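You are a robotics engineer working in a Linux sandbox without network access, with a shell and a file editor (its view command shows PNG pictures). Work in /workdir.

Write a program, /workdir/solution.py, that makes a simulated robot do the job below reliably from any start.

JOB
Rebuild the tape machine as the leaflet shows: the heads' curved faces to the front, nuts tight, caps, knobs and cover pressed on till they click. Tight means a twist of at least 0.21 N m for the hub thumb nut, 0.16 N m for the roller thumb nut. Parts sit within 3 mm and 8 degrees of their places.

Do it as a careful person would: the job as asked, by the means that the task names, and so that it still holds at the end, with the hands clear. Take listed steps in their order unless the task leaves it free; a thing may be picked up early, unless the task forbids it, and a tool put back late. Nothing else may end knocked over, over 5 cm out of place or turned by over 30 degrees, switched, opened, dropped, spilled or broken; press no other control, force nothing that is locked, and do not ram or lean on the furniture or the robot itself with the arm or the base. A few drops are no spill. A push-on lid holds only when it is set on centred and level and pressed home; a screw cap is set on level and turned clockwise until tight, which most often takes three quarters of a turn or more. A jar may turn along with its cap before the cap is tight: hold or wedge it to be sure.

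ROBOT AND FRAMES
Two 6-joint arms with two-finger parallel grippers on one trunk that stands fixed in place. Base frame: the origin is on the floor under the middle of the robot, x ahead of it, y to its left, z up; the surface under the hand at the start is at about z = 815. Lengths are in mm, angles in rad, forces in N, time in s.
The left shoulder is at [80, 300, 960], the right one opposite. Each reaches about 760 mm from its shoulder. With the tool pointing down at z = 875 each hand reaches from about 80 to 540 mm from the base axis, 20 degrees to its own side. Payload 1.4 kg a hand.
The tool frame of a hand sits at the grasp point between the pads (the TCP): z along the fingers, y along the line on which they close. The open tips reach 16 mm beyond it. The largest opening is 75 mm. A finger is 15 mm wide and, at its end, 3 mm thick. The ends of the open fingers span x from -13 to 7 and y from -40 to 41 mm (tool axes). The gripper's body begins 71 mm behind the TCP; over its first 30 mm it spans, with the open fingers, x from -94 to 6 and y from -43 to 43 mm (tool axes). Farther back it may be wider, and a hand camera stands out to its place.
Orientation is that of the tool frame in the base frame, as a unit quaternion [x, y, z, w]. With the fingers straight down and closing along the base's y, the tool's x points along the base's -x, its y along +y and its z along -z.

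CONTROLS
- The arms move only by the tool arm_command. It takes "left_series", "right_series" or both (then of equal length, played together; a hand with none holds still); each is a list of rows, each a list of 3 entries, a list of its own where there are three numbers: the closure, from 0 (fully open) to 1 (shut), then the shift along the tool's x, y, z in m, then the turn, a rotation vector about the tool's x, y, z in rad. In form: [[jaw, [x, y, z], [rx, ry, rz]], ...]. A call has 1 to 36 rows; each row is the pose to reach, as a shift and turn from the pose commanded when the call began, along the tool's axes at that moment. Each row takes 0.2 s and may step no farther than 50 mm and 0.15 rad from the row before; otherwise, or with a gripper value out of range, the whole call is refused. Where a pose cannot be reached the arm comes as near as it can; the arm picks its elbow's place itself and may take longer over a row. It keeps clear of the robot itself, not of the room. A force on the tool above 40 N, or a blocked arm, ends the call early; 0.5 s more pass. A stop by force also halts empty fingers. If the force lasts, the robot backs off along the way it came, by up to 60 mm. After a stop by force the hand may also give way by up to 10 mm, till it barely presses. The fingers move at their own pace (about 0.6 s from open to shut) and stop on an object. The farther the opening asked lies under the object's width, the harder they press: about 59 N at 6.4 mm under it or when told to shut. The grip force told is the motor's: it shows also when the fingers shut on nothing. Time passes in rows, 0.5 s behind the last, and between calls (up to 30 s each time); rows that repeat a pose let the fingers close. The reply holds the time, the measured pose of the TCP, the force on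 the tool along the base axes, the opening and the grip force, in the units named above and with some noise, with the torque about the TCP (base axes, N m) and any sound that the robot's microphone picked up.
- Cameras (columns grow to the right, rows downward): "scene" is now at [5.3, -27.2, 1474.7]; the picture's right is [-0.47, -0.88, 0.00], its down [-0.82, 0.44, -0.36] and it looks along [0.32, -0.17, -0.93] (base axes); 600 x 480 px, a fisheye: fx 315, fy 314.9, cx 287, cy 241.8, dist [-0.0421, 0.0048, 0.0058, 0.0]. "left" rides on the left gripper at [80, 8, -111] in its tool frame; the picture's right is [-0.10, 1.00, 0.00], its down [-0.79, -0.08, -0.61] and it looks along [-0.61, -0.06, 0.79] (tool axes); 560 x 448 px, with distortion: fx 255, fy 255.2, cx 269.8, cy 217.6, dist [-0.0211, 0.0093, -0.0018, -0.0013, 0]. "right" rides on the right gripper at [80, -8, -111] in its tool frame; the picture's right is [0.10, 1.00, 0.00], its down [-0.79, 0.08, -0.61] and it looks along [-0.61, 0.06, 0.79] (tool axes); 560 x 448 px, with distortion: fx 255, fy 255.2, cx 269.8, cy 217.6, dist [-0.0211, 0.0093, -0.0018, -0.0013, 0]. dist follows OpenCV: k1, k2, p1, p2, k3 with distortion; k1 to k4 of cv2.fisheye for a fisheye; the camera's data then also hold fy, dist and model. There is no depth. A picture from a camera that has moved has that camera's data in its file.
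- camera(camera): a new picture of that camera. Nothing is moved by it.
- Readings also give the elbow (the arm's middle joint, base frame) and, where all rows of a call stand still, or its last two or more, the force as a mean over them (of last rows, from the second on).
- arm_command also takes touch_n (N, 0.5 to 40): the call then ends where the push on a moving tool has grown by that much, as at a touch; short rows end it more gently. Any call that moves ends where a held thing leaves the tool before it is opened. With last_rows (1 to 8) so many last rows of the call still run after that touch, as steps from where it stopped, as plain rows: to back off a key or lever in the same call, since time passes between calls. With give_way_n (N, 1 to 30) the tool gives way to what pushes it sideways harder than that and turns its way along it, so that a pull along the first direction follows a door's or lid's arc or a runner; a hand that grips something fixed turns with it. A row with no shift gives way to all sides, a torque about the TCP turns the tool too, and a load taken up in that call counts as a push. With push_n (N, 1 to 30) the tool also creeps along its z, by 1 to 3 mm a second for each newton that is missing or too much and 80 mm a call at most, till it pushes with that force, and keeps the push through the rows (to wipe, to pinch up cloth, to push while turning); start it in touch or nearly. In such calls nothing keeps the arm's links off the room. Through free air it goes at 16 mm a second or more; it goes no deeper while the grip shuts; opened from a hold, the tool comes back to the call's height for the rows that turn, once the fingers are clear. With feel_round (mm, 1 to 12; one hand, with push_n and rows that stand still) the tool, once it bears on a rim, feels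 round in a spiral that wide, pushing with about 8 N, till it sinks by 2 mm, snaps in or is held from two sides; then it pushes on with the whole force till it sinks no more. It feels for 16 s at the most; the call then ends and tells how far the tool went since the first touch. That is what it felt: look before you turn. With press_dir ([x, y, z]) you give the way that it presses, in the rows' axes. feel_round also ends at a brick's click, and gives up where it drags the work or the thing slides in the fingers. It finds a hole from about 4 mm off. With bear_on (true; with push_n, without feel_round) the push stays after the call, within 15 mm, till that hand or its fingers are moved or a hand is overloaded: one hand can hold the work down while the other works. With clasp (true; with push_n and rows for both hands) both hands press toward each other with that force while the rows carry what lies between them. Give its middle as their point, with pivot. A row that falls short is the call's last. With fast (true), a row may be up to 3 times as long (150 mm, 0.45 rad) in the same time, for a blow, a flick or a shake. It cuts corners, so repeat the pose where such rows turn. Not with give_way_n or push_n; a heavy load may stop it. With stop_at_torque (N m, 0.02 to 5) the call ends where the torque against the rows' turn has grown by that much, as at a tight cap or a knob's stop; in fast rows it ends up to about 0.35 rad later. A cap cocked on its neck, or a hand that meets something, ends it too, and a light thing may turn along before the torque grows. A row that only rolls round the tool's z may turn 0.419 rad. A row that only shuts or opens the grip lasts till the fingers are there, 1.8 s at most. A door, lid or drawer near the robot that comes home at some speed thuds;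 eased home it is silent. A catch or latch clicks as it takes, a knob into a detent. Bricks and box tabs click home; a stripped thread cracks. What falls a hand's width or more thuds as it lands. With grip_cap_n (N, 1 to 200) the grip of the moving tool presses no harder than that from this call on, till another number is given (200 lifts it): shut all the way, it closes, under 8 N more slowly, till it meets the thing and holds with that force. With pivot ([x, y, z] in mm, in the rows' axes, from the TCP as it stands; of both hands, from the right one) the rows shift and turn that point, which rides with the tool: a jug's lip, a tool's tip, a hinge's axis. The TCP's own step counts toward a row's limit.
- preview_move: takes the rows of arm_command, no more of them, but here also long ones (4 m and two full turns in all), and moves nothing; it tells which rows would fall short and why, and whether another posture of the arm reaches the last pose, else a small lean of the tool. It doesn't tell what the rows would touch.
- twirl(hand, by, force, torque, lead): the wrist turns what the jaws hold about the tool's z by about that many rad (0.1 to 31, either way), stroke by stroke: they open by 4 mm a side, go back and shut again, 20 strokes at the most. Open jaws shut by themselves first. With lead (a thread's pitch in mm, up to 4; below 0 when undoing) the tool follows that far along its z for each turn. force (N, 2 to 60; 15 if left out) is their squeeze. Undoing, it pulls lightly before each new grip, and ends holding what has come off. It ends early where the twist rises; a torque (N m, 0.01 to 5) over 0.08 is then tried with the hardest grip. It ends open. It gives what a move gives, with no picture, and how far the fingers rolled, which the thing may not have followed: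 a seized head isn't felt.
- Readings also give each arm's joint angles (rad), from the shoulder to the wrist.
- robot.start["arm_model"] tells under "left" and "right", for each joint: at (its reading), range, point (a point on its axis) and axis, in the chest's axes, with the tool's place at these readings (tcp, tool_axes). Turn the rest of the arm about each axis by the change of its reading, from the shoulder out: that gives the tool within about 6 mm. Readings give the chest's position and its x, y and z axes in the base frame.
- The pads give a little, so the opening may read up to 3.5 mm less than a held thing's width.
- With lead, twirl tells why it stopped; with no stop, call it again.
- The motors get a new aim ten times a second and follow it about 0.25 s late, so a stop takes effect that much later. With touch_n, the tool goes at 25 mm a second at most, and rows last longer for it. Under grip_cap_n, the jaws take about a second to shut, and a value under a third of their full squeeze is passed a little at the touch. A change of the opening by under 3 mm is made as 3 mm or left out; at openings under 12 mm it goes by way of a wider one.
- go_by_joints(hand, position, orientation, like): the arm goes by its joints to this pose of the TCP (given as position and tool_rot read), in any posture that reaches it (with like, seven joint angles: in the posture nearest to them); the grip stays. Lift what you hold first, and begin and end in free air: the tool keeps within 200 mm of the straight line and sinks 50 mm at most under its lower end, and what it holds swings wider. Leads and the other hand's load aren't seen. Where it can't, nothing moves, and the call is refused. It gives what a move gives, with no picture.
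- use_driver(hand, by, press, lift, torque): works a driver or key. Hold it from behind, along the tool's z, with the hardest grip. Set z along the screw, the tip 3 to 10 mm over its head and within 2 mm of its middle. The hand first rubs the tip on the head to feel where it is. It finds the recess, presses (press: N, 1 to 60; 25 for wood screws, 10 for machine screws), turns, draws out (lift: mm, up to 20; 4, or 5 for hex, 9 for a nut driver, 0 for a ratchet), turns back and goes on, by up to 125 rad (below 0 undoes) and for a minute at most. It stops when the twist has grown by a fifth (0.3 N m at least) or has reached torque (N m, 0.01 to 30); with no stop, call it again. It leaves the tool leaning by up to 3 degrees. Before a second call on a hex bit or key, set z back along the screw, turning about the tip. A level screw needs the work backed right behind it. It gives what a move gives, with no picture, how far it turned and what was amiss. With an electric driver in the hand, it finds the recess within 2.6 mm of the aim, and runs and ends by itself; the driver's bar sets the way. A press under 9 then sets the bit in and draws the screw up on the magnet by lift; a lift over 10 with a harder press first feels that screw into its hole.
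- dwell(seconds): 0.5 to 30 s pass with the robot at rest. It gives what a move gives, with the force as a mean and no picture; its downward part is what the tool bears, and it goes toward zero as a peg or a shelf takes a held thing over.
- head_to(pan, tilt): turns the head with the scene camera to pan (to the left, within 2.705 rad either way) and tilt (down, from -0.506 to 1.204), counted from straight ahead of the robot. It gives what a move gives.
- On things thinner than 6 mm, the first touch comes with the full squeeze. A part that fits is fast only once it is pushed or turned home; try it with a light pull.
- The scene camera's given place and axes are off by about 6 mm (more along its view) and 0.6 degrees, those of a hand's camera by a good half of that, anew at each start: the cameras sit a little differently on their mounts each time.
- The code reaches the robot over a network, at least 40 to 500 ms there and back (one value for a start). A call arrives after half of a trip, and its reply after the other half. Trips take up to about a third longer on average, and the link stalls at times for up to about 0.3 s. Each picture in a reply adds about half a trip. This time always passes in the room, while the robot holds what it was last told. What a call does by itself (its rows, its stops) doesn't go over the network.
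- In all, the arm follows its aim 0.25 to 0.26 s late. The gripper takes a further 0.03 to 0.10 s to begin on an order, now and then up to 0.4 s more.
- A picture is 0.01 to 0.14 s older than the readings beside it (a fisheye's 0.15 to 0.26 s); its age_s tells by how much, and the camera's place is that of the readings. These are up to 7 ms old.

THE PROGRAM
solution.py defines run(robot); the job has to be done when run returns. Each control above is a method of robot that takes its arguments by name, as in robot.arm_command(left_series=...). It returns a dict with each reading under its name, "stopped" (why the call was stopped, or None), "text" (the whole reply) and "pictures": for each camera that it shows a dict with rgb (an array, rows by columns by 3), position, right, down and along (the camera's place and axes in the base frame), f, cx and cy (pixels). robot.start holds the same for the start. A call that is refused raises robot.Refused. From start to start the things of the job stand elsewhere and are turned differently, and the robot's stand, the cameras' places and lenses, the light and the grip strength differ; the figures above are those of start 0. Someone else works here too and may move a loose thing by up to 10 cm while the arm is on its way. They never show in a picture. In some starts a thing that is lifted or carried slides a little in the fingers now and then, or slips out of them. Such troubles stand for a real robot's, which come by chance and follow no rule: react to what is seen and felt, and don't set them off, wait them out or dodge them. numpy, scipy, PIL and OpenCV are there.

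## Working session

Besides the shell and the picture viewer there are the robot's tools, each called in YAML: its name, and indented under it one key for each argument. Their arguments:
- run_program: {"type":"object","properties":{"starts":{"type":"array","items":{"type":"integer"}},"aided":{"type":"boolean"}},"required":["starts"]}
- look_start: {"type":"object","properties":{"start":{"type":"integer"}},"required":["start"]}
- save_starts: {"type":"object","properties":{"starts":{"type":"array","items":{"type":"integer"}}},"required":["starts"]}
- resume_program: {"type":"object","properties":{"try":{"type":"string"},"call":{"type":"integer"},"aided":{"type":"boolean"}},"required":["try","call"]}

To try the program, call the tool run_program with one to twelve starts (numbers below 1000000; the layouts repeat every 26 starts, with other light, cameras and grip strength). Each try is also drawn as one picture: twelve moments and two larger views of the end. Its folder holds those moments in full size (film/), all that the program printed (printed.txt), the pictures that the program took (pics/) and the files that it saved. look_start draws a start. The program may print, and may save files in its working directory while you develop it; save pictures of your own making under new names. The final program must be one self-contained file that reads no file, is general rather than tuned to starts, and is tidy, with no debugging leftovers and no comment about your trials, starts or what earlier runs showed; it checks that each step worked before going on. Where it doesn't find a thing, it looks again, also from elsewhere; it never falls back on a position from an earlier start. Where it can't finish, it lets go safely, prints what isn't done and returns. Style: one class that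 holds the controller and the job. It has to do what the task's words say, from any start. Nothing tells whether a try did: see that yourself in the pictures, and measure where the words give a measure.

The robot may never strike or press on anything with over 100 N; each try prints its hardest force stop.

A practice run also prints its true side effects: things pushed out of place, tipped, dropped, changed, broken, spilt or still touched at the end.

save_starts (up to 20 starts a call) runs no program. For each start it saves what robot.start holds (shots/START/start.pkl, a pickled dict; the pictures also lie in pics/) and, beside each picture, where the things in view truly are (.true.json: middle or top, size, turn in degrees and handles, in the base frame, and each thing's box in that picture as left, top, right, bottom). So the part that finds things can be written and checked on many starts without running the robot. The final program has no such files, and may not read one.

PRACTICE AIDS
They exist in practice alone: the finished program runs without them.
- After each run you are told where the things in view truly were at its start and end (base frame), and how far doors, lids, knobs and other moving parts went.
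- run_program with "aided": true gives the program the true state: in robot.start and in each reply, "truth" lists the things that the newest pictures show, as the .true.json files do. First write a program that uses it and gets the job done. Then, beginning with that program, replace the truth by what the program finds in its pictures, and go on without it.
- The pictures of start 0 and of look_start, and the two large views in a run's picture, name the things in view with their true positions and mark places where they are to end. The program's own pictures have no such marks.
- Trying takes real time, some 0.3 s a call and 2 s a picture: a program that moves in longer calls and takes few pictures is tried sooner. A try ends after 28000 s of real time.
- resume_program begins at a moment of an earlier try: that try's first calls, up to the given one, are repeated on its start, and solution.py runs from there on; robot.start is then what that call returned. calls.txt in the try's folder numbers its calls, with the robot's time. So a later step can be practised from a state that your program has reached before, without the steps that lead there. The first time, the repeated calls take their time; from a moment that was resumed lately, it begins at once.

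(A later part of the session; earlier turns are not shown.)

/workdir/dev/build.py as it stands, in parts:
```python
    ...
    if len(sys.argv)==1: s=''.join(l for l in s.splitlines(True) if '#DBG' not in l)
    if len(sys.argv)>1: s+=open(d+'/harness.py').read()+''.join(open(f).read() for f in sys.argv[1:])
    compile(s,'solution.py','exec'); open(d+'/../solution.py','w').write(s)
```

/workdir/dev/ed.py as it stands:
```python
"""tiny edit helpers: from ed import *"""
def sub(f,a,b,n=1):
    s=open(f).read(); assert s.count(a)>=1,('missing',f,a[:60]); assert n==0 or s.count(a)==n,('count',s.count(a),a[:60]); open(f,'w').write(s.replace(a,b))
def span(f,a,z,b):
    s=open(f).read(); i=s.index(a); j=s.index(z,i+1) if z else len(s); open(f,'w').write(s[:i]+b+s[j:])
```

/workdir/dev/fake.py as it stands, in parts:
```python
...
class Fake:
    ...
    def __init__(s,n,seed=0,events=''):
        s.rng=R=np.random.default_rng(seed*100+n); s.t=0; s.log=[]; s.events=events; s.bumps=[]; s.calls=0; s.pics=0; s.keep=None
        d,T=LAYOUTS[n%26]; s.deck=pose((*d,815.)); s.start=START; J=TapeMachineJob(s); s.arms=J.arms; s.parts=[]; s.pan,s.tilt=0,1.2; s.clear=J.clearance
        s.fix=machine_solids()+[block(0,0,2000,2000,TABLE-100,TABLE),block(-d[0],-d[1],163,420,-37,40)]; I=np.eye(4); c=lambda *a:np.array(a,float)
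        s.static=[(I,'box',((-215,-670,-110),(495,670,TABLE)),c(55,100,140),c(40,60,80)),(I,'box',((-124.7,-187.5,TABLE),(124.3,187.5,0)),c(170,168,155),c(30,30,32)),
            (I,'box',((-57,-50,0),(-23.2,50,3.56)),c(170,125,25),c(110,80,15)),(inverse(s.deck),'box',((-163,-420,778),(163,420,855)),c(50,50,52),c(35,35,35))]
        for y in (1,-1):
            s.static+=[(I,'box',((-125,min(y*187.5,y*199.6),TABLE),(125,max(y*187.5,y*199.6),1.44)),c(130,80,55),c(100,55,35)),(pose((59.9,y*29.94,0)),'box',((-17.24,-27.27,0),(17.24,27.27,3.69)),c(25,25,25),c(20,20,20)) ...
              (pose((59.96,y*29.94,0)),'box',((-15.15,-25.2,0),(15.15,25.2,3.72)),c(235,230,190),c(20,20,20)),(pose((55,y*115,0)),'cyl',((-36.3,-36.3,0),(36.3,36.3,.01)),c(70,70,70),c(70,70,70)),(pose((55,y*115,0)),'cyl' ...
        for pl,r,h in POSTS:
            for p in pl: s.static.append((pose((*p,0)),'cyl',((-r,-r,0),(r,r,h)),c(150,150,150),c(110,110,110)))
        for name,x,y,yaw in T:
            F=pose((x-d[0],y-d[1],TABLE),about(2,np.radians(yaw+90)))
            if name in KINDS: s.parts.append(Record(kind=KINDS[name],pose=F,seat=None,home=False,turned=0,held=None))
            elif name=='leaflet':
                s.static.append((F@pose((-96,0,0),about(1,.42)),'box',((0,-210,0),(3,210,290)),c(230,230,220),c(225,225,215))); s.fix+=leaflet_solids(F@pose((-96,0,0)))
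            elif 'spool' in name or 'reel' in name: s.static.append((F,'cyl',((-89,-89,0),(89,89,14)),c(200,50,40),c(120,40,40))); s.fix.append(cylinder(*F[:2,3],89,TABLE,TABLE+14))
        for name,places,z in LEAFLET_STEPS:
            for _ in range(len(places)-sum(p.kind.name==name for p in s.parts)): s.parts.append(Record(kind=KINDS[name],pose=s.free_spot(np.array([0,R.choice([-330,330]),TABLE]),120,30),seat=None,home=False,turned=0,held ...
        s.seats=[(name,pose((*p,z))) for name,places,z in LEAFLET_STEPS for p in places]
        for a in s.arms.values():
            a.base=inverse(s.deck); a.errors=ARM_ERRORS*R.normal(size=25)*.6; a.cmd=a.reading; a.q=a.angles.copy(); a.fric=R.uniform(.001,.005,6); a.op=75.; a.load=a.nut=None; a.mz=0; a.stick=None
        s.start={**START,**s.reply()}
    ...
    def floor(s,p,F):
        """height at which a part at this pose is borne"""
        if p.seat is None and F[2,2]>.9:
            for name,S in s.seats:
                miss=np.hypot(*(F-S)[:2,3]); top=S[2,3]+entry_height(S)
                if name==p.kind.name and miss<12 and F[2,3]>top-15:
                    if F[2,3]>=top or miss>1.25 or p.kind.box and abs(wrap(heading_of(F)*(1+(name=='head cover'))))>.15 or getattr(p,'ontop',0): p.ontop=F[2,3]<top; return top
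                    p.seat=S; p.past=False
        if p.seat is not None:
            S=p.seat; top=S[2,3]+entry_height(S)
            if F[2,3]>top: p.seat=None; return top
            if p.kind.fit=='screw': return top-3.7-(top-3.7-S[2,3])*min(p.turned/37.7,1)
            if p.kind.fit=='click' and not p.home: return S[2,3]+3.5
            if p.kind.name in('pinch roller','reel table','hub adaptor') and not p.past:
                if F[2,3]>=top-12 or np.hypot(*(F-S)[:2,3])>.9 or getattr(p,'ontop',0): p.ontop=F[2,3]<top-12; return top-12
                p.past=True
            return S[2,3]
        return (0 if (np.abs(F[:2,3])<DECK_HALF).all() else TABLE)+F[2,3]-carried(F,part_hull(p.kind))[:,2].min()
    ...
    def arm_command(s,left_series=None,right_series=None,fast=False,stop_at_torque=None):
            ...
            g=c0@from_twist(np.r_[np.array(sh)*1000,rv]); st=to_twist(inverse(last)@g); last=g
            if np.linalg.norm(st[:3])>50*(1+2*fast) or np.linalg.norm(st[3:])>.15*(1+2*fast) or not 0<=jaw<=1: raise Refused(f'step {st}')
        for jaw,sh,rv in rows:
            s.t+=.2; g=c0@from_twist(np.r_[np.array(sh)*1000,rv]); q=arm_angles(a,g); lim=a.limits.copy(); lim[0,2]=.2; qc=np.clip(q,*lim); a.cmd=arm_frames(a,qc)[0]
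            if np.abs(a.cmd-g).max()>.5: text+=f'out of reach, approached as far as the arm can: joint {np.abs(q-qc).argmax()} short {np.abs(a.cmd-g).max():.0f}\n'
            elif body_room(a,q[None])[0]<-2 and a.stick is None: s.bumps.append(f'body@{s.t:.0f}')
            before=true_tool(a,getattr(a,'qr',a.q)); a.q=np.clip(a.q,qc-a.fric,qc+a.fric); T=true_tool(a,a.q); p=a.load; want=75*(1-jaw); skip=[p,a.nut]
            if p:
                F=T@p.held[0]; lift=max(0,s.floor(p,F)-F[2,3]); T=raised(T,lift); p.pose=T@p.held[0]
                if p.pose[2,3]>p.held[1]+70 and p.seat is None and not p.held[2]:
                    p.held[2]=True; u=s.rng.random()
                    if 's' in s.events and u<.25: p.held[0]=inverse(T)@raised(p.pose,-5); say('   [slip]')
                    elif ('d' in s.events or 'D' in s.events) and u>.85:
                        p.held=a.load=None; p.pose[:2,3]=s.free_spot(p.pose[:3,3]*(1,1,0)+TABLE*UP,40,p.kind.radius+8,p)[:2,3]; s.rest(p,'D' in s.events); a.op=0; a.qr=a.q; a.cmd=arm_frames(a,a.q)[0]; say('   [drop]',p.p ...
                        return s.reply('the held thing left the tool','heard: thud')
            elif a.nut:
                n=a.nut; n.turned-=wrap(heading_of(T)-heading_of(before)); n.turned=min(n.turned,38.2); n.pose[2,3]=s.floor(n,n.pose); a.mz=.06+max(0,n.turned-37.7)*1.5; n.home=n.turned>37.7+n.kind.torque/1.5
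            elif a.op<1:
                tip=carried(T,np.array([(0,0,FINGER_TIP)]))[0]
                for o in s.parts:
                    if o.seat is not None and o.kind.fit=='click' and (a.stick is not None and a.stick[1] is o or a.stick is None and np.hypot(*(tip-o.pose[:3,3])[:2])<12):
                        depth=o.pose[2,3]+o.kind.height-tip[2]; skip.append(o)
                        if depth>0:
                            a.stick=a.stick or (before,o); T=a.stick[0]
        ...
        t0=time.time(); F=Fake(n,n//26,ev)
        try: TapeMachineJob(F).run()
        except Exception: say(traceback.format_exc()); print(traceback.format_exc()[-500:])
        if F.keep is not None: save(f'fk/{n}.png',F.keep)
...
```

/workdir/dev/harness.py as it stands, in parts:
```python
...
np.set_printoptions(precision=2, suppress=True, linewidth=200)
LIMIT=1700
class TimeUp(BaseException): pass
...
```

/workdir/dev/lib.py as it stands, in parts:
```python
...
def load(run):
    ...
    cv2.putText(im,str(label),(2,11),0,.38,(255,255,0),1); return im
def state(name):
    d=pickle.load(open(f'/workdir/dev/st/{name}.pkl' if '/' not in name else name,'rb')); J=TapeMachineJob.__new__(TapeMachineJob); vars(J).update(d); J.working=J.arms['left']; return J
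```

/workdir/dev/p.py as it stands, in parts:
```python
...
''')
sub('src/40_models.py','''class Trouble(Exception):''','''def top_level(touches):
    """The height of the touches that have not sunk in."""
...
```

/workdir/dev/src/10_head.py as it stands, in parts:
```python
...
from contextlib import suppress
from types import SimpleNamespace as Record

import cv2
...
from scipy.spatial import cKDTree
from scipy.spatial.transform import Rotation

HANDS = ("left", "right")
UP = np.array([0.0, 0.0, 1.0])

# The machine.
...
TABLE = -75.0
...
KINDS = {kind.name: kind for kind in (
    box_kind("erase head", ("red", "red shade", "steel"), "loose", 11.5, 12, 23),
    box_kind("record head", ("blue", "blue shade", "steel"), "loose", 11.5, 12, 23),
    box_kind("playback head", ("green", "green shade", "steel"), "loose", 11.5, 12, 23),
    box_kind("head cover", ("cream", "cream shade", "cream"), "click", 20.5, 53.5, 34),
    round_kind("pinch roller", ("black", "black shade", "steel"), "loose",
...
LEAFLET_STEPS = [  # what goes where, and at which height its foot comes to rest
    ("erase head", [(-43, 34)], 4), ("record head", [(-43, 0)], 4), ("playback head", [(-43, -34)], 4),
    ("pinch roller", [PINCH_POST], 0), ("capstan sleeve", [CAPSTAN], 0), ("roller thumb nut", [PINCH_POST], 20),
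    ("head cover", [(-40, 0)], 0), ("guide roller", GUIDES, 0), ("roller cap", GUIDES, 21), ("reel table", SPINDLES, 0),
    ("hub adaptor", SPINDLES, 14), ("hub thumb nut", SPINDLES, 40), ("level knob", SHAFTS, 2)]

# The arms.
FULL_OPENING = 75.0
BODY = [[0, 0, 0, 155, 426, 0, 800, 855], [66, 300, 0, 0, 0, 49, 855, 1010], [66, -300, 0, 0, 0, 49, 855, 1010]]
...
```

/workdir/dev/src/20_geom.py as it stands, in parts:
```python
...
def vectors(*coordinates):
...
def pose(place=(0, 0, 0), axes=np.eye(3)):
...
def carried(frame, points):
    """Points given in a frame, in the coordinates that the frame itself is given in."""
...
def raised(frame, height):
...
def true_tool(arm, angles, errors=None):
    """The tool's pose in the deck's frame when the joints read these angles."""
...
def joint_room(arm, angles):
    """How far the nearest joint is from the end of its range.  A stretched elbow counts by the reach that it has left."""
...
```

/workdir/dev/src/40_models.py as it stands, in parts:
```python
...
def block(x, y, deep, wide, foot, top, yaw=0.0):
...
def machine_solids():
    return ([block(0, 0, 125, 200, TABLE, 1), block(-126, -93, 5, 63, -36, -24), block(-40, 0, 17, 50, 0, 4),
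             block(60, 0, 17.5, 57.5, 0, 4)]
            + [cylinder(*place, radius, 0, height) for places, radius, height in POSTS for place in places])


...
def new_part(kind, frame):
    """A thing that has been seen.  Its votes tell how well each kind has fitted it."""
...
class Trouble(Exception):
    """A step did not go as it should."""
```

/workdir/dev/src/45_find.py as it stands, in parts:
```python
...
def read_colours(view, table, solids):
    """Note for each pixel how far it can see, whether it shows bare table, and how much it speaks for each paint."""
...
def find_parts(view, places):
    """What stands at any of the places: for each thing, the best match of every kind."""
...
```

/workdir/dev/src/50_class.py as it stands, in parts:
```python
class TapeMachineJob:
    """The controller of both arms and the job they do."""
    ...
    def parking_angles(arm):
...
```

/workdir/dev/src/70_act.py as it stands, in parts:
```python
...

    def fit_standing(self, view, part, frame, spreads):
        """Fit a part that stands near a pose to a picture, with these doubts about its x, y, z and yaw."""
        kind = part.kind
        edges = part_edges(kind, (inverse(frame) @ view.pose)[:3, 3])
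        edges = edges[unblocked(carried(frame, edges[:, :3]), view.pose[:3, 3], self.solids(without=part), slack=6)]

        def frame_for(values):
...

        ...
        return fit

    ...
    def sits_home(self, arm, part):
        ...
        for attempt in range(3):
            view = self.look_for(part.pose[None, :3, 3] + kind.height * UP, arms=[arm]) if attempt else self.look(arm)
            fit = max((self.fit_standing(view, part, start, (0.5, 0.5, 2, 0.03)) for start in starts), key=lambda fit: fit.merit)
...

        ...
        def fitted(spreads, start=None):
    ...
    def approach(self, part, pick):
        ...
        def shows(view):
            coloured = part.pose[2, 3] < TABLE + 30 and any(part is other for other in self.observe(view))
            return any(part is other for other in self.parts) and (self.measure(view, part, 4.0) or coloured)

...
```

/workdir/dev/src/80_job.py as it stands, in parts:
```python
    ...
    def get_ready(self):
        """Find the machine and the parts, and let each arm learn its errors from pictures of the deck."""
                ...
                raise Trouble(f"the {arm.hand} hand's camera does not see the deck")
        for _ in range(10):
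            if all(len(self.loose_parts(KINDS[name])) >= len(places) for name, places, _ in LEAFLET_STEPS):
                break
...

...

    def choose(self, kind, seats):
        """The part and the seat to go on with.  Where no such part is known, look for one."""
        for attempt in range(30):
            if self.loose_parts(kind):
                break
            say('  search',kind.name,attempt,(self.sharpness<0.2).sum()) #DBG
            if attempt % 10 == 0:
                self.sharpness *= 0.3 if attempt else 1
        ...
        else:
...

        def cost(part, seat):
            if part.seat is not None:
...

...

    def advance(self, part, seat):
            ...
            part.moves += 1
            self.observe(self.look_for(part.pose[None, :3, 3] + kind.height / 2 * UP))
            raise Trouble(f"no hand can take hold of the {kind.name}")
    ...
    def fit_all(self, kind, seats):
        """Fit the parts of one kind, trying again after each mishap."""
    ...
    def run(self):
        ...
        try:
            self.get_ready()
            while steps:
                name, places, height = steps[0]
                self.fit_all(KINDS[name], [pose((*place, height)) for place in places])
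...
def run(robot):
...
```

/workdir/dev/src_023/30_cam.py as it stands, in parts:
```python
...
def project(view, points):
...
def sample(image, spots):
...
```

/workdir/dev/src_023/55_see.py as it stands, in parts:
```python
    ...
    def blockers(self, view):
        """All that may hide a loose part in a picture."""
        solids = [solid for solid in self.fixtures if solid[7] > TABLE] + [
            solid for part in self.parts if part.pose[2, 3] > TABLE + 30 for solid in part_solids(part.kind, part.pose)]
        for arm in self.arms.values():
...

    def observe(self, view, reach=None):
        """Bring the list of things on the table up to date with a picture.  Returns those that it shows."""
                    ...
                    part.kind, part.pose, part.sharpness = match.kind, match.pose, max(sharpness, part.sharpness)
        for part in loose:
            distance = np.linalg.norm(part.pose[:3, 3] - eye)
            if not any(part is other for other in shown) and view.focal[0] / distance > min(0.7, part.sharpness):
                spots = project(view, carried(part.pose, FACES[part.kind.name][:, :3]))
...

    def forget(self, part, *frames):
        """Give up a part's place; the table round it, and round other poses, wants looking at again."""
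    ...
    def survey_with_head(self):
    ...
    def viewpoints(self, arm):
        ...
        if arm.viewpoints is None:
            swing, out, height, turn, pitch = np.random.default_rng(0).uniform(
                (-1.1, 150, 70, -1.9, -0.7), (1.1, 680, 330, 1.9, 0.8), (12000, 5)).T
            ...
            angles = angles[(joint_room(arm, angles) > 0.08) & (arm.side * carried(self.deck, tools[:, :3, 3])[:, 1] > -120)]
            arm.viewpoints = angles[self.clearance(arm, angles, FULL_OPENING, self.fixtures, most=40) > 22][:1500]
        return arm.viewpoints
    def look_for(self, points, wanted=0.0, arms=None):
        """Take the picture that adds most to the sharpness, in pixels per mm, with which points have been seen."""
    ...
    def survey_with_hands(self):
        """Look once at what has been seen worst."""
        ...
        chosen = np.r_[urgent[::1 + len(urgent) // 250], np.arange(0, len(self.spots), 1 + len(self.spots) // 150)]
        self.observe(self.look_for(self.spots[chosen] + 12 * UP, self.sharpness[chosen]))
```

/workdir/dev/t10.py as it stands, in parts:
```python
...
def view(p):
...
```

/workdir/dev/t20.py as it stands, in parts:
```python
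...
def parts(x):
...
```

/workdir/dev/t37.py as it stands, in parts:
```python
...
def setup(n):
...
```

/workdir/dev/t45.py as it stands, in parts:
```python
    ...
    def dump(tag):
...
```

View /workdir/dev/m.png

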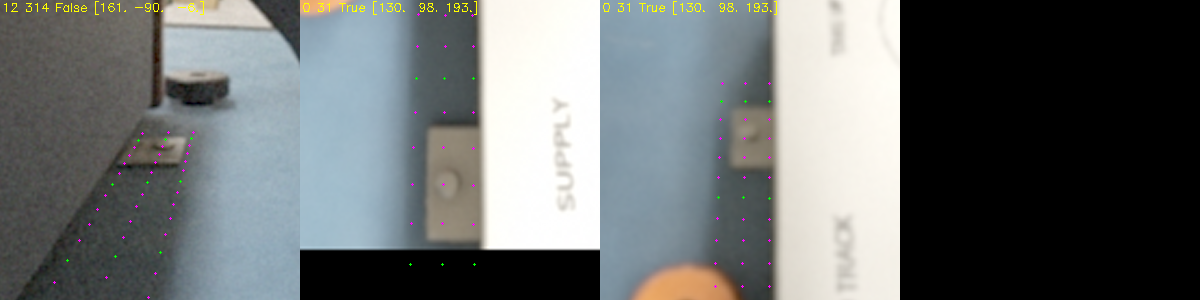

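```bash
cd /workdir/dev; cat t37.py; cat t45.py; ls cache st; grep -h READY ../runs/023_*/out.txt | cut -c1-330
```

```text
# world model on cached surveys
from lib import *
import sys,time,collections
def setup(n):
    C=cached(n); J=TapeMachineJob.__new__(TapeMachineJob); J.arms=C.arms; J.parts=[]; J.spots=None; J.working=None
    J.deck=pose(C.deck); J.fixtures=machine_solids()+[block(0,0,2000,2000,TABLE-100,TABLE)]; J.table=J.fixtures[-1]; J.fixtures.append(block(-C.deck[0],-C.deck[1],163,420,-37,40))
    for a in J.arms.values(): a.angles=J.parking_angles(a); a.offset=np.eye(4); a.limits[0,2]=STRAIGHTEST_ELBOW; a.viewpoints=None
    J.park=lambda a:None; J.locate=lambda v,s:None; it=iter(C.views[:3]); J.look_with_head=lambda p,t:next(it)
    J.survey_with_head(); return J,C
def report(J,C):
    T=[t for t in C.truth if t['name'] in KINDS]; out=[]; used=set()
    for t in T:
        d,j=min((np.linalg.norm(p.pose[:2,3]-t['centre'][:2]),j) for j,p in enumerate(J.parts)); p=J.parts[j]
        if d>25: out.append(f"MISS {t['name']}{t['centre'][:2].astype(int)}"); continue
        used.add(j)
        if p.kind.name!=t['name']: out.append(f"{t['name']}->{p.kind.name}")
        elif d>9 or p.kind.box and abs(wrap((heading_of(p.pose)-np.radians(t['yaw']+90))*(1+(t['name']=='head cover'))))>.3: out.append(f"off {t['name']} {d:.0f}")
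    out+=[f'EXTRA {p.kind.name}{p.pose[:2,3].astype(int)}' for j,p in enumerate(J.parts) if j not in used]
    return '; '.join(out).replace('thumb ','').replace('  ',' ')[:330]
if __name__=='__main__':
  for n in map(int,sys.argv[1:]):
    t0=time.time(); J,C=setup(n); L=[t for t in C.truth if t['name']=='leaflet']; lf=[s for s in J.fixtures if s[4]==210][:1]
    s=f"{n} {time.time()-t0:.0f}s table {np.array(J.table[:5]).round(0).astype(int)} leaf {(np.array(lf[0][:3])-np.r_[L[0]['centre'][:2],np.radians(L[0]['yaw']+90)]).round(2) if L and lf else len(lf)} spools {len([s for s in J.fixtures if s[5]>50])} | {report(J,C)}"
    for v in C.views[3:]:
        if not v.fisheye:
            a=J.arms[v.camera]; a.angles=v.angles; v.arm=a; J.observe(v)
    print(s,'\n    ==>',report(J,C),flush=True)
import sys,build,glob
build.source=lambda:''.join(open(f).read() for f in sorted(glob.glob('/workdir/dev/src_023/*.py')))
import lib; from lib import *
import copy
for n in sys.argv[1:]:
    R=Replay(f'023_start{n}'); lib.print=lambda *a:None; seen=set()
    def _rec(m):
        def f(J,*a,**k): v=m(J,*a,**k); v.call=R.i; return v
        return f
    if n==sys.argv[1]: TapeMachineJob.look=_rec(TapeMachineJob.look); TapeMachineJob.check=lambda J,p:''
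    J=TapeMachineJob(R)
    def dump(tag):
        d={k:v for k,v in vars(J).items() if k!='robot'}; d['arms']={h:Record(**{**vars(a),'last_view':Record(**{k:v for k,v in vars(a.last_view).items() if k in('image','hidden','focal','centre','fisheye','distortion','pose')})}) for h,a in J.arms.items()}; d['working']=None
        pickle.dump(d,open(f'st/023_{n}_{tag}.pkl','wb'))
    def say(*a):
        if 'TROUBLE' in a[0] and ('no hand' in str(a[2])) and str(a[2]) not in seen: seen.add(str(a[2])); dump(str(a[2]).split('the ')[-1].replace(' ','_'))
        if 'search' in a[0] and a[2]==29: dump('search_'+a[1].replace(' ','_'))
    lib.say=say
    try:
        J.get_ready(); dump('ready'); bad=[]
        for name,places,height in LEAFLET_STEPS:
            if any(places==b or name=='head cover' and abs(b[0][0]+43)<1 for b in bad): continue
            seats=[pose((*p,height)) for p in places]
            try: J.fit_all(KINDS[name],seats)
            except Trouble as e:
                bad.append(places)
                with suppress(Exception): J.free_hands(seats[0])
    except EOFError as e: print(n,'end',R.i,len(R.L),e,flush=True)
cache:
0.pkl
1.pkl
10.pkl
11.pkl
12.pkl
13.pkl
14.pkl
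15.pkl
16.pkl
17.pkl
18.pkl
19.pkl
2.pkl
20.pkl
21.pkl
22.pkl
23.pkl
3.pkl
4.pkl
5.pkl
6.pkl
7.pkl
8.pkl
9.pkl

st:
023_0_capstan_sleeve.pkl
023_0_hub_thumb_nut.pkl
023_0_level_knob.pkl
023_0_ready.pkl
023_11_pinch_roller.pkl
023_11_ready.pkl
023_11_reel_table.pkl
023_12_hub_thumb_nut.pkl
023_12_ready.pkl
023_13_level_knob.pkl
023_13_ready.pkl
023_13_search_reel_table.pkl
023_15_level_knob.pkl
023_15_ready.pkl
023_15_search_reel_table.pkl
023_1_ready.pkl
023_1_reel_table.pkl
023_5_ready.pkl
023_5_search_guide_roller.pkl
023_8_guide_roller.pkl
023_8_ready.pkl
023_8_search_hub_thumb_nut.pkl
READY 72.9 0 EXTRA hub thumb nut[137  53]; EXTRA hub thumb nut[137   9]; EXTRA hub thumb nut[137  88]; EXTRA level knob[ 136 -110]; EXTRA level knob[135 -81]; EXTRA hub thumb nut[137 127]
READY 82.7 1 off roller cap 16
READY 77.5 11 EXTRA level knob[134 152]
READY 69.4 12 MISS head cover[-134 -282]; EXTRA head cover[-141 -238]
READY 57.2 13 
READY 87.2 14 
READY 76.5 15 EXTRA guide roller[-67 352]; EXTRA pinch roller[140 112]; EXTRA level knob[135  50]; EXTRA level knob[140 -21]; EXTRA level knob[137 -95]; EXTRA level knob[133 153]
READY 67.2 3 
READY 132.6 4 
READY 129.2 5 EXTRA hub thumb nut[138  33]; EXTRA hub thumb nut[138 130]; EXTRA hub thumb nut[138  73]
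READY 62.6 7 
READY 66.1 8 pinch roller->hub thumb nut; hub thumb nut->pinch roller; EXTRA head cover[187 123]; EXTRA reel table[ 131 -213]
```

```bash
cd /workdir/dev; python3 - <<'E'
from ed import *
sub('src/40_models.py','''             block(60, 0, 17.5, 57.5, 0, 4)]''','''             block(60, 0, 17.5, 57.5, 0, 4)] + [block(130, y, 11, 16, TABLE, TABLE + 4) for y in (120, -120)]''')
sub('src/40_models.py','''    return ([block(0, 0, 125, 200, TABLE, 1),''','''    """The case, its keys, the head plate, the meters, the tabs that fix it to the table, and the posts."""
    return ([block(0, 0, 125, 200, TABLE, 1),''')
E
cat > t48.py <<'E'
from t37 import *
import lib
rows=[]
for n in map(int,sys.argv[2:]):
    J,C=setup(n); T=[t for t in C.truth if t['name'] in KINDS]; J.parts=[]
    for i,v in enumerate(C.views):
        if not v.fisheye: a=J.arms[v.camera]; a.angles=v.angles; v.arm=a
        else:
            v.arm=None
            for a in J.arms.values(): a.angles=J.parking_angles(a)
        if not read_colours(v,J.table,J.blockers(v)): continue
        eye=v.pose[:3,3]; ranges=np.linalg.norm(J.spots-eye,axis=1)
        for M in find_parts(v,J.spots[ranges<v.focal[0]*(4 if v.fisheye else 2.2)]):
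            b=max(M,key=lambda m:m.score); d,t=min(((np.linalg.norm(b.pose[:2,3]-t['centre'][:2]),t) for t in T),key=lambda x:x[0])
            K={}
            for m in M:
                if m.score>.3*b.score:
                    f=J.fit_standing(v,new_part(m.kind,m.pose),m.pose,(3,3,1,.15)); K[m.kind.name]=(m.score,m.shown,m.whole,f.share,f.hits,f.seen)
            rows.append(dict(n=n,i=i,fish=v.fisheye,true=t['name'] if d<25 else None,d=d,pos=b.pose[:3,3],ppm=v.focal[0]/np.linalg.norm(b.pose[:3,3]-eye),best=b.kind.name,K=K,located=v.located))
    print(n,len(rows),flush=True); pickle.dump(rows,open(f'det{sys.argv[1]}.pkl','wb'))
E
export OMP_NUM_THREADS=1; (python3 t48.py 0 $(seq 0 2 23) > a.txt 2>&1 & python3 t48.py 1 $(seq 1 2 23) > b.txt 2>&1; wait); tail -n 3 a.txt b.txt
```

```text
==> a.txt <==
18 1408
20 1541
22 1671

==> b.txt <==
19 1389
21 1504
23 1638
```

```bash
cd /workdir/dev; cat > t49.py <<'E'
import pickle,numpy as np,collections
R=pickle.load(open('det0.pkl','rb'))+pickle.load(open('det1.pkl','rb'))
print(len(R))
for fish in (True,False):
  for lo,hi in ((0,.35),(.35,.5),(.5,.7),(.7,1),(1,9)):
    S=[r for r in R if r['fish']==fish and lo<=r['ppm']<hi]
    if not S: continue
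    T=[r for r in S if r['true']]; F=[r for r in S if not r['true']]
    sh=lambda rs:np.percentile([r['K'][r['best']][3] for r in rs],[2,10,50,90]).round(2) if rs else None
    sc=lambda rs:np.percentile([r['K'][r['best']][0]/r['K'][r['best']][1] for r in rs],[2,10,50,90]).round(2) if rs else None
    acc=lambda key:sum(max(r['K'],key=lambda k:key(r['K'][k],r['K'][r['best']]))!=r['true'] for r in T)
    print('fish' if fish else 'hand',lo,len(T),len(F),'share T',sh(T),'F',sh(F),'score T',sc(T),'F',sc(F),'wrong: col',acc(lambda k,b:k[0]),'edge',[acc(lambda k,b:k[0]/b[0]+w*k[3]) for w in (.25,.5,1,2)])
print(collections.Counter((r['best'],) for r in R if not r['true']).most_common())
print(collections.Counter((r['true'],r['best']) for r in R if r['true'] and r['true']!=r['best']).most_common(12))
print(collections.Counter((r['n'],int(r['pos'][0]//30*30),int(r['pos'][1]//60*60)) for r in R if not r['true']).most_common(40))
E
python3 t49.py
```

```text
3309
fish 0 1054 13 share T [0.69 0.77 0.91 1.  ] F [0.38 0.43 0.85 1.  ] score T [2.44 3.41 4.6  6.35] F [0.87 1.43 4.35 5.25] wrong: col 38 edge [28, 22, 13, 8]
fish 0.35 564 1 share T [0.66 0.75 0.91 1.  ] F [0.56 0.56 0.56 0.56] score T [2.28 3.43 4.8  6.94] F [3.47 3.47 3.47 3.47] wrong: col 6 edge [6, 6, 6, 5]
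hand 0.35 256 4 share T [0.61 0.78 0.91 1.  ] F [0.2  0.2  0.26 0.47] score T [2.68 3.37 4.59 6.38] F [1.97 2.1  3.04 3.77] wrong: col 2 edge [2, 3, 2, 2]
hand 0.5 1056 27 share T [0.62 0.78 0.91 1.  ] F [0.15 0.19 0.49 0.79] score T [2.54 3.92 5.25 6.85] F [0.72 1.12 3.79 5.09] wrong: col 14 edge [10, 10, 11, 11]
hand 0.7 321 13 share T [0.59 0.77 0.91 1.  ] F [0.11 0.15 0.36 0.49] score T [2.56 3.76 5.3  7.13] F [0.64 0.74 1.08 2.76] wrong: col 7 edge [6, 3, 3, 3]
[(('head cover',), 34), (('hub thumb nut',), 8), (('level knob',), 4), (('erase head',), 3), (('reel table',), 3), (('guide roller',), 2), (('pinch roller',), 2), (('hub adaptor',), 1), (('roller cap',), 1)]
[(('pinch roller', 'hub thumb nut'), 34), (('hub thumb nut', 'pinch roller'), 6), (('capstan sleeve', 'roller thumb nut'), 5), (('hub thumb nut', 'reel table'), 4), (('capstan sleeve', 'level knob'), 3), (('roller thumb nut', 'guide roller'), 2), (('roller thumb nut', 'level knob'), 2), (('roller thumb nut', 'capstan sleeve'), 2), (('hub thumb nut', 'level knob'), 2), (('roller thumb nut', 'roller cap'), 1), (('guide roller', 'head cover'), 1), (('level knob', 'guide roller'), 1)]
[((0, -180, -300), 3), ((16, -150, -300), 2), ((1, -150, -360), 2), ((9, -120, -420), 2), ((9, -150, -360), 2), ((19, -150, -360), 2), ((19, 30, -240), 2), ((19, -90, -240), 2), ((19, -30, -240), 2), ((2, -150, -360), 1), ((6, -180, -300), 1), ((8, -180, -360), 1), ((10, -180, -300), 1), ((10, 90, -240), 1), ((12, -180, -300), 1), ((12, -120, -360), 1), ((14, -120, -360), 1), ((14, -90, -300), 1), ((16, -150, -240), 1), ((16, -150, -360), 1), ((18, -210, -300), 1), ((18, -180, -360), 1), ((18, 150, -480), 1), ((18, 30, -420), 1), ((18, -60, -480), 1), ((18, 30, -300), 1), ((18, 60, -420), 1), ((18, 240, -540), 1), ((18, 240, -480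), 1), ((20, -120, -300), 1), ((22, -210, -300), 1), ((3, -150, -360), 1), ((5, -210, -360), 1), ((5, 90, -420), 1), ((5, -30, -480), 1), ((5, 60, -300), 1), ((5, 240, -540), 1), ((7, -150, -240), 1), ((11, -90, -300), 1), ((13, -180, -360), 1)]
```

```bash
cd /workdir/dev; cat > p.py <<'E'
from ed import *
f='src/70_act.py'
sub(f,'''    def fit_standing(self, view, part, frame, spreads):
        """Fit a part that stands near a pose to a picture, with these doubts about its x, y, z and yaw."""
        kind = part.kind
''','''    def fit_standing(self, view, part, frame, spreads, kind=None):
        """Fit a part that stands near a pose to a picture, with these doubts about its x, y, z and yaw."""
        kind = kind or part.kind
''')
f='src/55_see.py'
span(f,'    def observe(','        for part in loose:\n            distance','''    def observe(self, view):
        """Bring the list of things on the table up to date with a picture.  Returns those that it shows."""
        if not read_colours(view, self.table, self.blockers(view)):
            return []
        eye, reach, shown = view.pose[:3, 3], view.focal[0] * (4.0 if view.fisheye else 2.2), []
        ranges = np.linalg.norm(self.spots - eye, axis=1)
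        clear = (sample(view.depth, project(view, self.spots + 10 * UP)) > ranges - 10) & (ranges < reach)
        self.sharpness = np.maximum(self.sharpness, clear * view.focal[0] / ranges)
        loose = [part for part in self.parts if part.pose[2, 3] < TABLE + 30 and part.in_hand is None]
        for matches in find_parts(view, self.spots[ranges < reach]):
            best = max(matches, key=lambda match: match.score)
            gaps = [np.linalg.norm((part.pose - best.pose)[:3, 3]) / max(26, part.kind.radius + 6, best.kind.radius + 6) for part in loose]
            part = loose[np.argmin(gaps)] if min(gaps, default=1) < 1 else new_part(best.kind, best.pose)
            shares = np.array([self.fit_standing(view, part, match.pose, (3, 3, 1, 0.15), match.kind).share
                               if match.score > 0.3 * best.score else 0 for match in matches])
            merits = np.array([match.score / best.score for match in matches]).clip(0) + 1.5 * shares
            if shares[np.argmax(merits)] < 0.5 or part in shown:
                continue
            shown.append(part)
            if part not in self.parts:
                self.parts.append(part)
            distance = np.linalg.norm(best.pose[:3, 3] - eye)
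            sharpness = best.shown / best.whole * view.focal[0] / distance
            part.votes = part.votes + sharpness ** 3 * merits
            match = matches[self.likeliest(part)]
            sharpness *= (best.shown / best.whole) ** 2 * (1 if view.located or distance < 260 else 0.3)
            if sharpness > 0.6 * part.sharpness or match.kind is not part.kind:
                part.kind, part.pose, part.sharpness = match.kind, match.pose, max(sharpness, part.sharpness)
''')
sub(f,'''    def forget(self, part, *frames):''','''    def wanted(self, kind):
        """How many parts of a kind have still to be fitted."""
        return COUNTS[kind.name] - sum(part.kind is kind and part.seated for part in self.parts)

    def likeliest(self, part):
        """The number of the kind that fits a thing best.  Kinds that are all fitted come second."""
        return np.argmax(part.votes * [1 if self.wanted(kind) else 0.75 for kind in KINDS.values()])

    def forget(self, part, *frames):''')
sub(f,'if not any(part is other for other in shown) and view','if part not in shown and view')
sub('src/10_head.py','''
# The arms.''','''COUNTS = {name: len(places) for name, places, _ in LEAFLET_STEPS}

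# The arms.''')
sub('src/10_head.py','''HANDS = (''','''

class Record:
    """A bundle of named values."""

    def __init__(self, **values):
        vars(self).update(values)


HANDS = (''')
sub('src/10_head.py','from types import SimpleNamespace as Record\n','')
sub('src/10_head.py','import Rotation\n\n\n\nclass','import Rotation\n\n\nclass')
f='src/70_act.py'
sub(f,'any(part is other for other in self.observe(view))','part in self.observe(view)')
sub(f,'any(part is other for other in self.parts)','part in self.parts',0)
sub(f,'''                if part in self.parts and shows(
                        self.look_for(''','''                if part in self.parts and shows(self.look_for(''')
E
python3 p.py; grep -n "is other for" src/*
```

```text
(no output)
```

```bash
cd /workdir/dev; cat > p.py <<'E'
from ed import *
f='src/55_see.py'
span(f,'''            swing, out, height, turn, pitch =''','''            arm.viewpoints = angles[self.clear''','''            swing, bend, rise, pitch, yaw, roll = np.random.default_rng(0).uniform(
                (-1.1, 0, 0.1, -0.5, -0.5, -1.95), (1.1, 1, 0.9, 1.1, 0.5, 1.95), (9000, 6)).T
            elbow = 0.45 + 1.7 * bend ** 2
            angles = vectors(swing, np.pi / 2 - rise - elbow / 2, elbow, rise - elbow / 2 - np.pi / 2 - pitch, yaw, roll)
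            tools = true_tool(arm, angles)
            angles = angles[(joint_room(arm, angles) > 0.08) & (arm.side * carried(self.deck, tools[:, :3, 3])[:, 1] > -120)
                            & (tools[:, 2, 3] > 65) & (tools[:, 2, 3] < 330) & ((tools @ arm.mount)[:, 2, 2] < -0.35)]
''')
sub(f,'[:1500]','[:2500]')
sub(f,'''        self.observe(self.look_for(self.spots[chosen] + 12 * UP, self.sharpness[chosen]))
''','''        self.observe(self.look_for(self.spots[chosen] + 12 * UP, self.sharpness[chosen]))

    def look_at(self, part, arm=None):
        return self.look_for(part.pose[None, :3, 3] + part.kind.height / 2 * UP, arms=arm and [arm])

    def loose_parts(self, *kinds):
        return [part for part in self.parts if part.kind in kinds and not part.seated]

    def take_stock(self, *kinds):
        """Look about till enough parts of these kinds are known.  Things of which there are too many are looked at first."""
        inspected = []
        for attempt in range(40):
            missing = [kind.name for kind in kinds if len(self.loose_parts(kind)) < self.wanted(kind)]
            if not missing:
                return
            say('  search',missing,attempt,(self.sharpness<0.2).sum()) #DBG
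            doubtful = [part for part in self.loose_parts(*KINDS.values()) if part not in inspected and part.seat is None
                        and len(self.loose_parts(part.kind)) > self.wanted(part.kind)]
            if attempt % 13 == (0 if len(kinds) == 1 else 12):
                self.sharpness *= 0.3 if attempt else 1
                self.survey_with_head()
            elif doubtful:
                inspected.append(min(doubtful, key=lambda part: part.sharpness))
                self.observe(self.look_at(inspected[-1]))
            else:
                self.survey_with_hands()
        if not all(self.loose_parts(kind) for kind in kinds):
            raise Trouble(f"no {missing[0]} was found")
''')
f='src/80_job.py'
span(f,'''        for _ in range(10):
            if all(len(self.loose''','''        def cost(part, seat):''','''
    def choose(self, kind, seats):
        """The part and the seat to go on with.  Where no such part is known, look for one."""
        if not self.loose_parts(kind):
            self.take_stock(kind)

''')
sub(f,'self.observe(self.look_for(part.pose[None, :3, 3] + kind.height / 2 * UP))','self.observe(self.look_at(part))')
sub(f,'''            self.get_ready()
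''','''            self.get_ready()
            self.take_stock(*KINDS.values())
''')
f='src/70_act.py'
sub(f,'shows(self.look_for(part.pose[None, :3, 3] + kind.height / 2 * UP, arms=[arm]))','shows(self.look_at(part, arm))')
sub(f,'self.look_for(part.pose[None, :3, 3] + kind.height * UP, arms=[arm]) if attempt','self.look_at(part, arm) if attempt')
sub('harness.py','LIMIT=1700','LIMIT=1900')
sub('harness.py','''def say(*a):''','''def dump(J,tag):
    plain=lambda r:{k:v for k,v in vars(r).items()}
    d={k:v for k,v in vars(J).items() if k in('fixtures','table','deck','spots','sharpness')}
    d['parts']=[{**plain(p),'kind':p.kind.name} for p in J.parts]
    d['arms']={h:{**plain(a),'load':None,'viewpoints':None,'last_view':{k:v for k,v in vars(a.last_view).items() if k in('focal','centre','fisheye','distortion','pose')}} for h,a in J.arms.items()}
    pickle.dump(d,open(f'state_{tag}.pkl','wb'))
def say(*a):''')
span('lib.py','def state(',None,'''def state(run,tag='ready'):
    d=pickle.load(open(f'/workdir/runs/{run}/state_{tag}.pkl','rb')); J=TapeMachineJob.__new__(TapeMachineJob); vars(J).update(d)
    J.parts=[Record(**{**p,'kind':KINDS[p['kind']]}) for p in J.parts]
    J.arms={h:Record(**{**a,'last_view':Record(**a['last_view'],image=np.zeros((448,560,3)),hidden=np.zeros((448,560),np.uint8))}) for h,a in J.arms.items()}; J.working=J.arms['left']; return J
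''')
sub('fake.py','''return S[2,3]+3.5''','''return S[2,3]+1''')
sub('fake.py','''F=T@p.held[0]; lift=max(0,s.floor(p,F)-F[2,3]); T=raised(T,lift); p.pose=T@p.held[0]
''','''F=T@p.held[0]; lift=max(0,s.floor(p,F)-F[2,3]); T=raised(T,lift)
                if lift>12 and p.seat is not None:
                    a.stick=a.stick or (before,p); T=a.stick[0]
                    if lift>55 and p.kind.fit=='click' and not p.home: p.home=True; text+='heard: snap\\n'
                else: a.stick=None
                p.pose=T@p.held[0]
''')
sub('fake.py','a.load=a.nut=None; a.mz=0','a.load=a.nut=a.stick=None; a.mz=0')
E
python3 p.py; python3 build.py && OMP_NUM_THREADS=1 timeout 550 python3 fake.py -e sm 3 & cd /workdir/dev; sleep 2; OMP_NUM_THREADS=1 timeout 550 python3 fake.py -e sd 12; wait
```

```text
12 265s sim 1249s calls 360 pics 119 bad ['guide roller'] bumps 4 ['-2@839', '-2@839', '-2@871', '-2@871'] troubles 5 changed 0 search 4 []
3 479s sim 1421s calls 274 pics 227 bad 5 bumps 2 ['-2@647', '-2@648'] troubles 0 changed 42 search 37 ['Stopped: a hub adaptor could not be fitted.  Not done: hub adaptor, hub thumb nut, level knob.']Traceback (most recent call last):
  File "/workdir/dev/p.py", line 81, in <module>
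    sub('fake.py','a.load=a.nut=None; a.mz=0','a.load=a.nut=a.stick=None; a.mz=0')
    ~~~^^^^^^^^^^^^^^^^^^^^^^^^^^^^^^^^^^^^^^^^^^^^^^^^^^^^^^^^^^^^^^^^^^^^^^^^^^^
  File "/workdir/dev/ed.py", line 3, in sub
    s=open(f).read(); assert s.count(a)>=1,('missing',f,a[:60]); assert n==0 or s.count(a)==n,('count',s.count(a),a[:60]); open(f,'w').write(s.replace(a,b))
                                                                        ^^^^^^^^^^^^^^^^^^^^^
AssertionError: ('count', 2, 'a.load=a.nut=None; a.mz=0')
```

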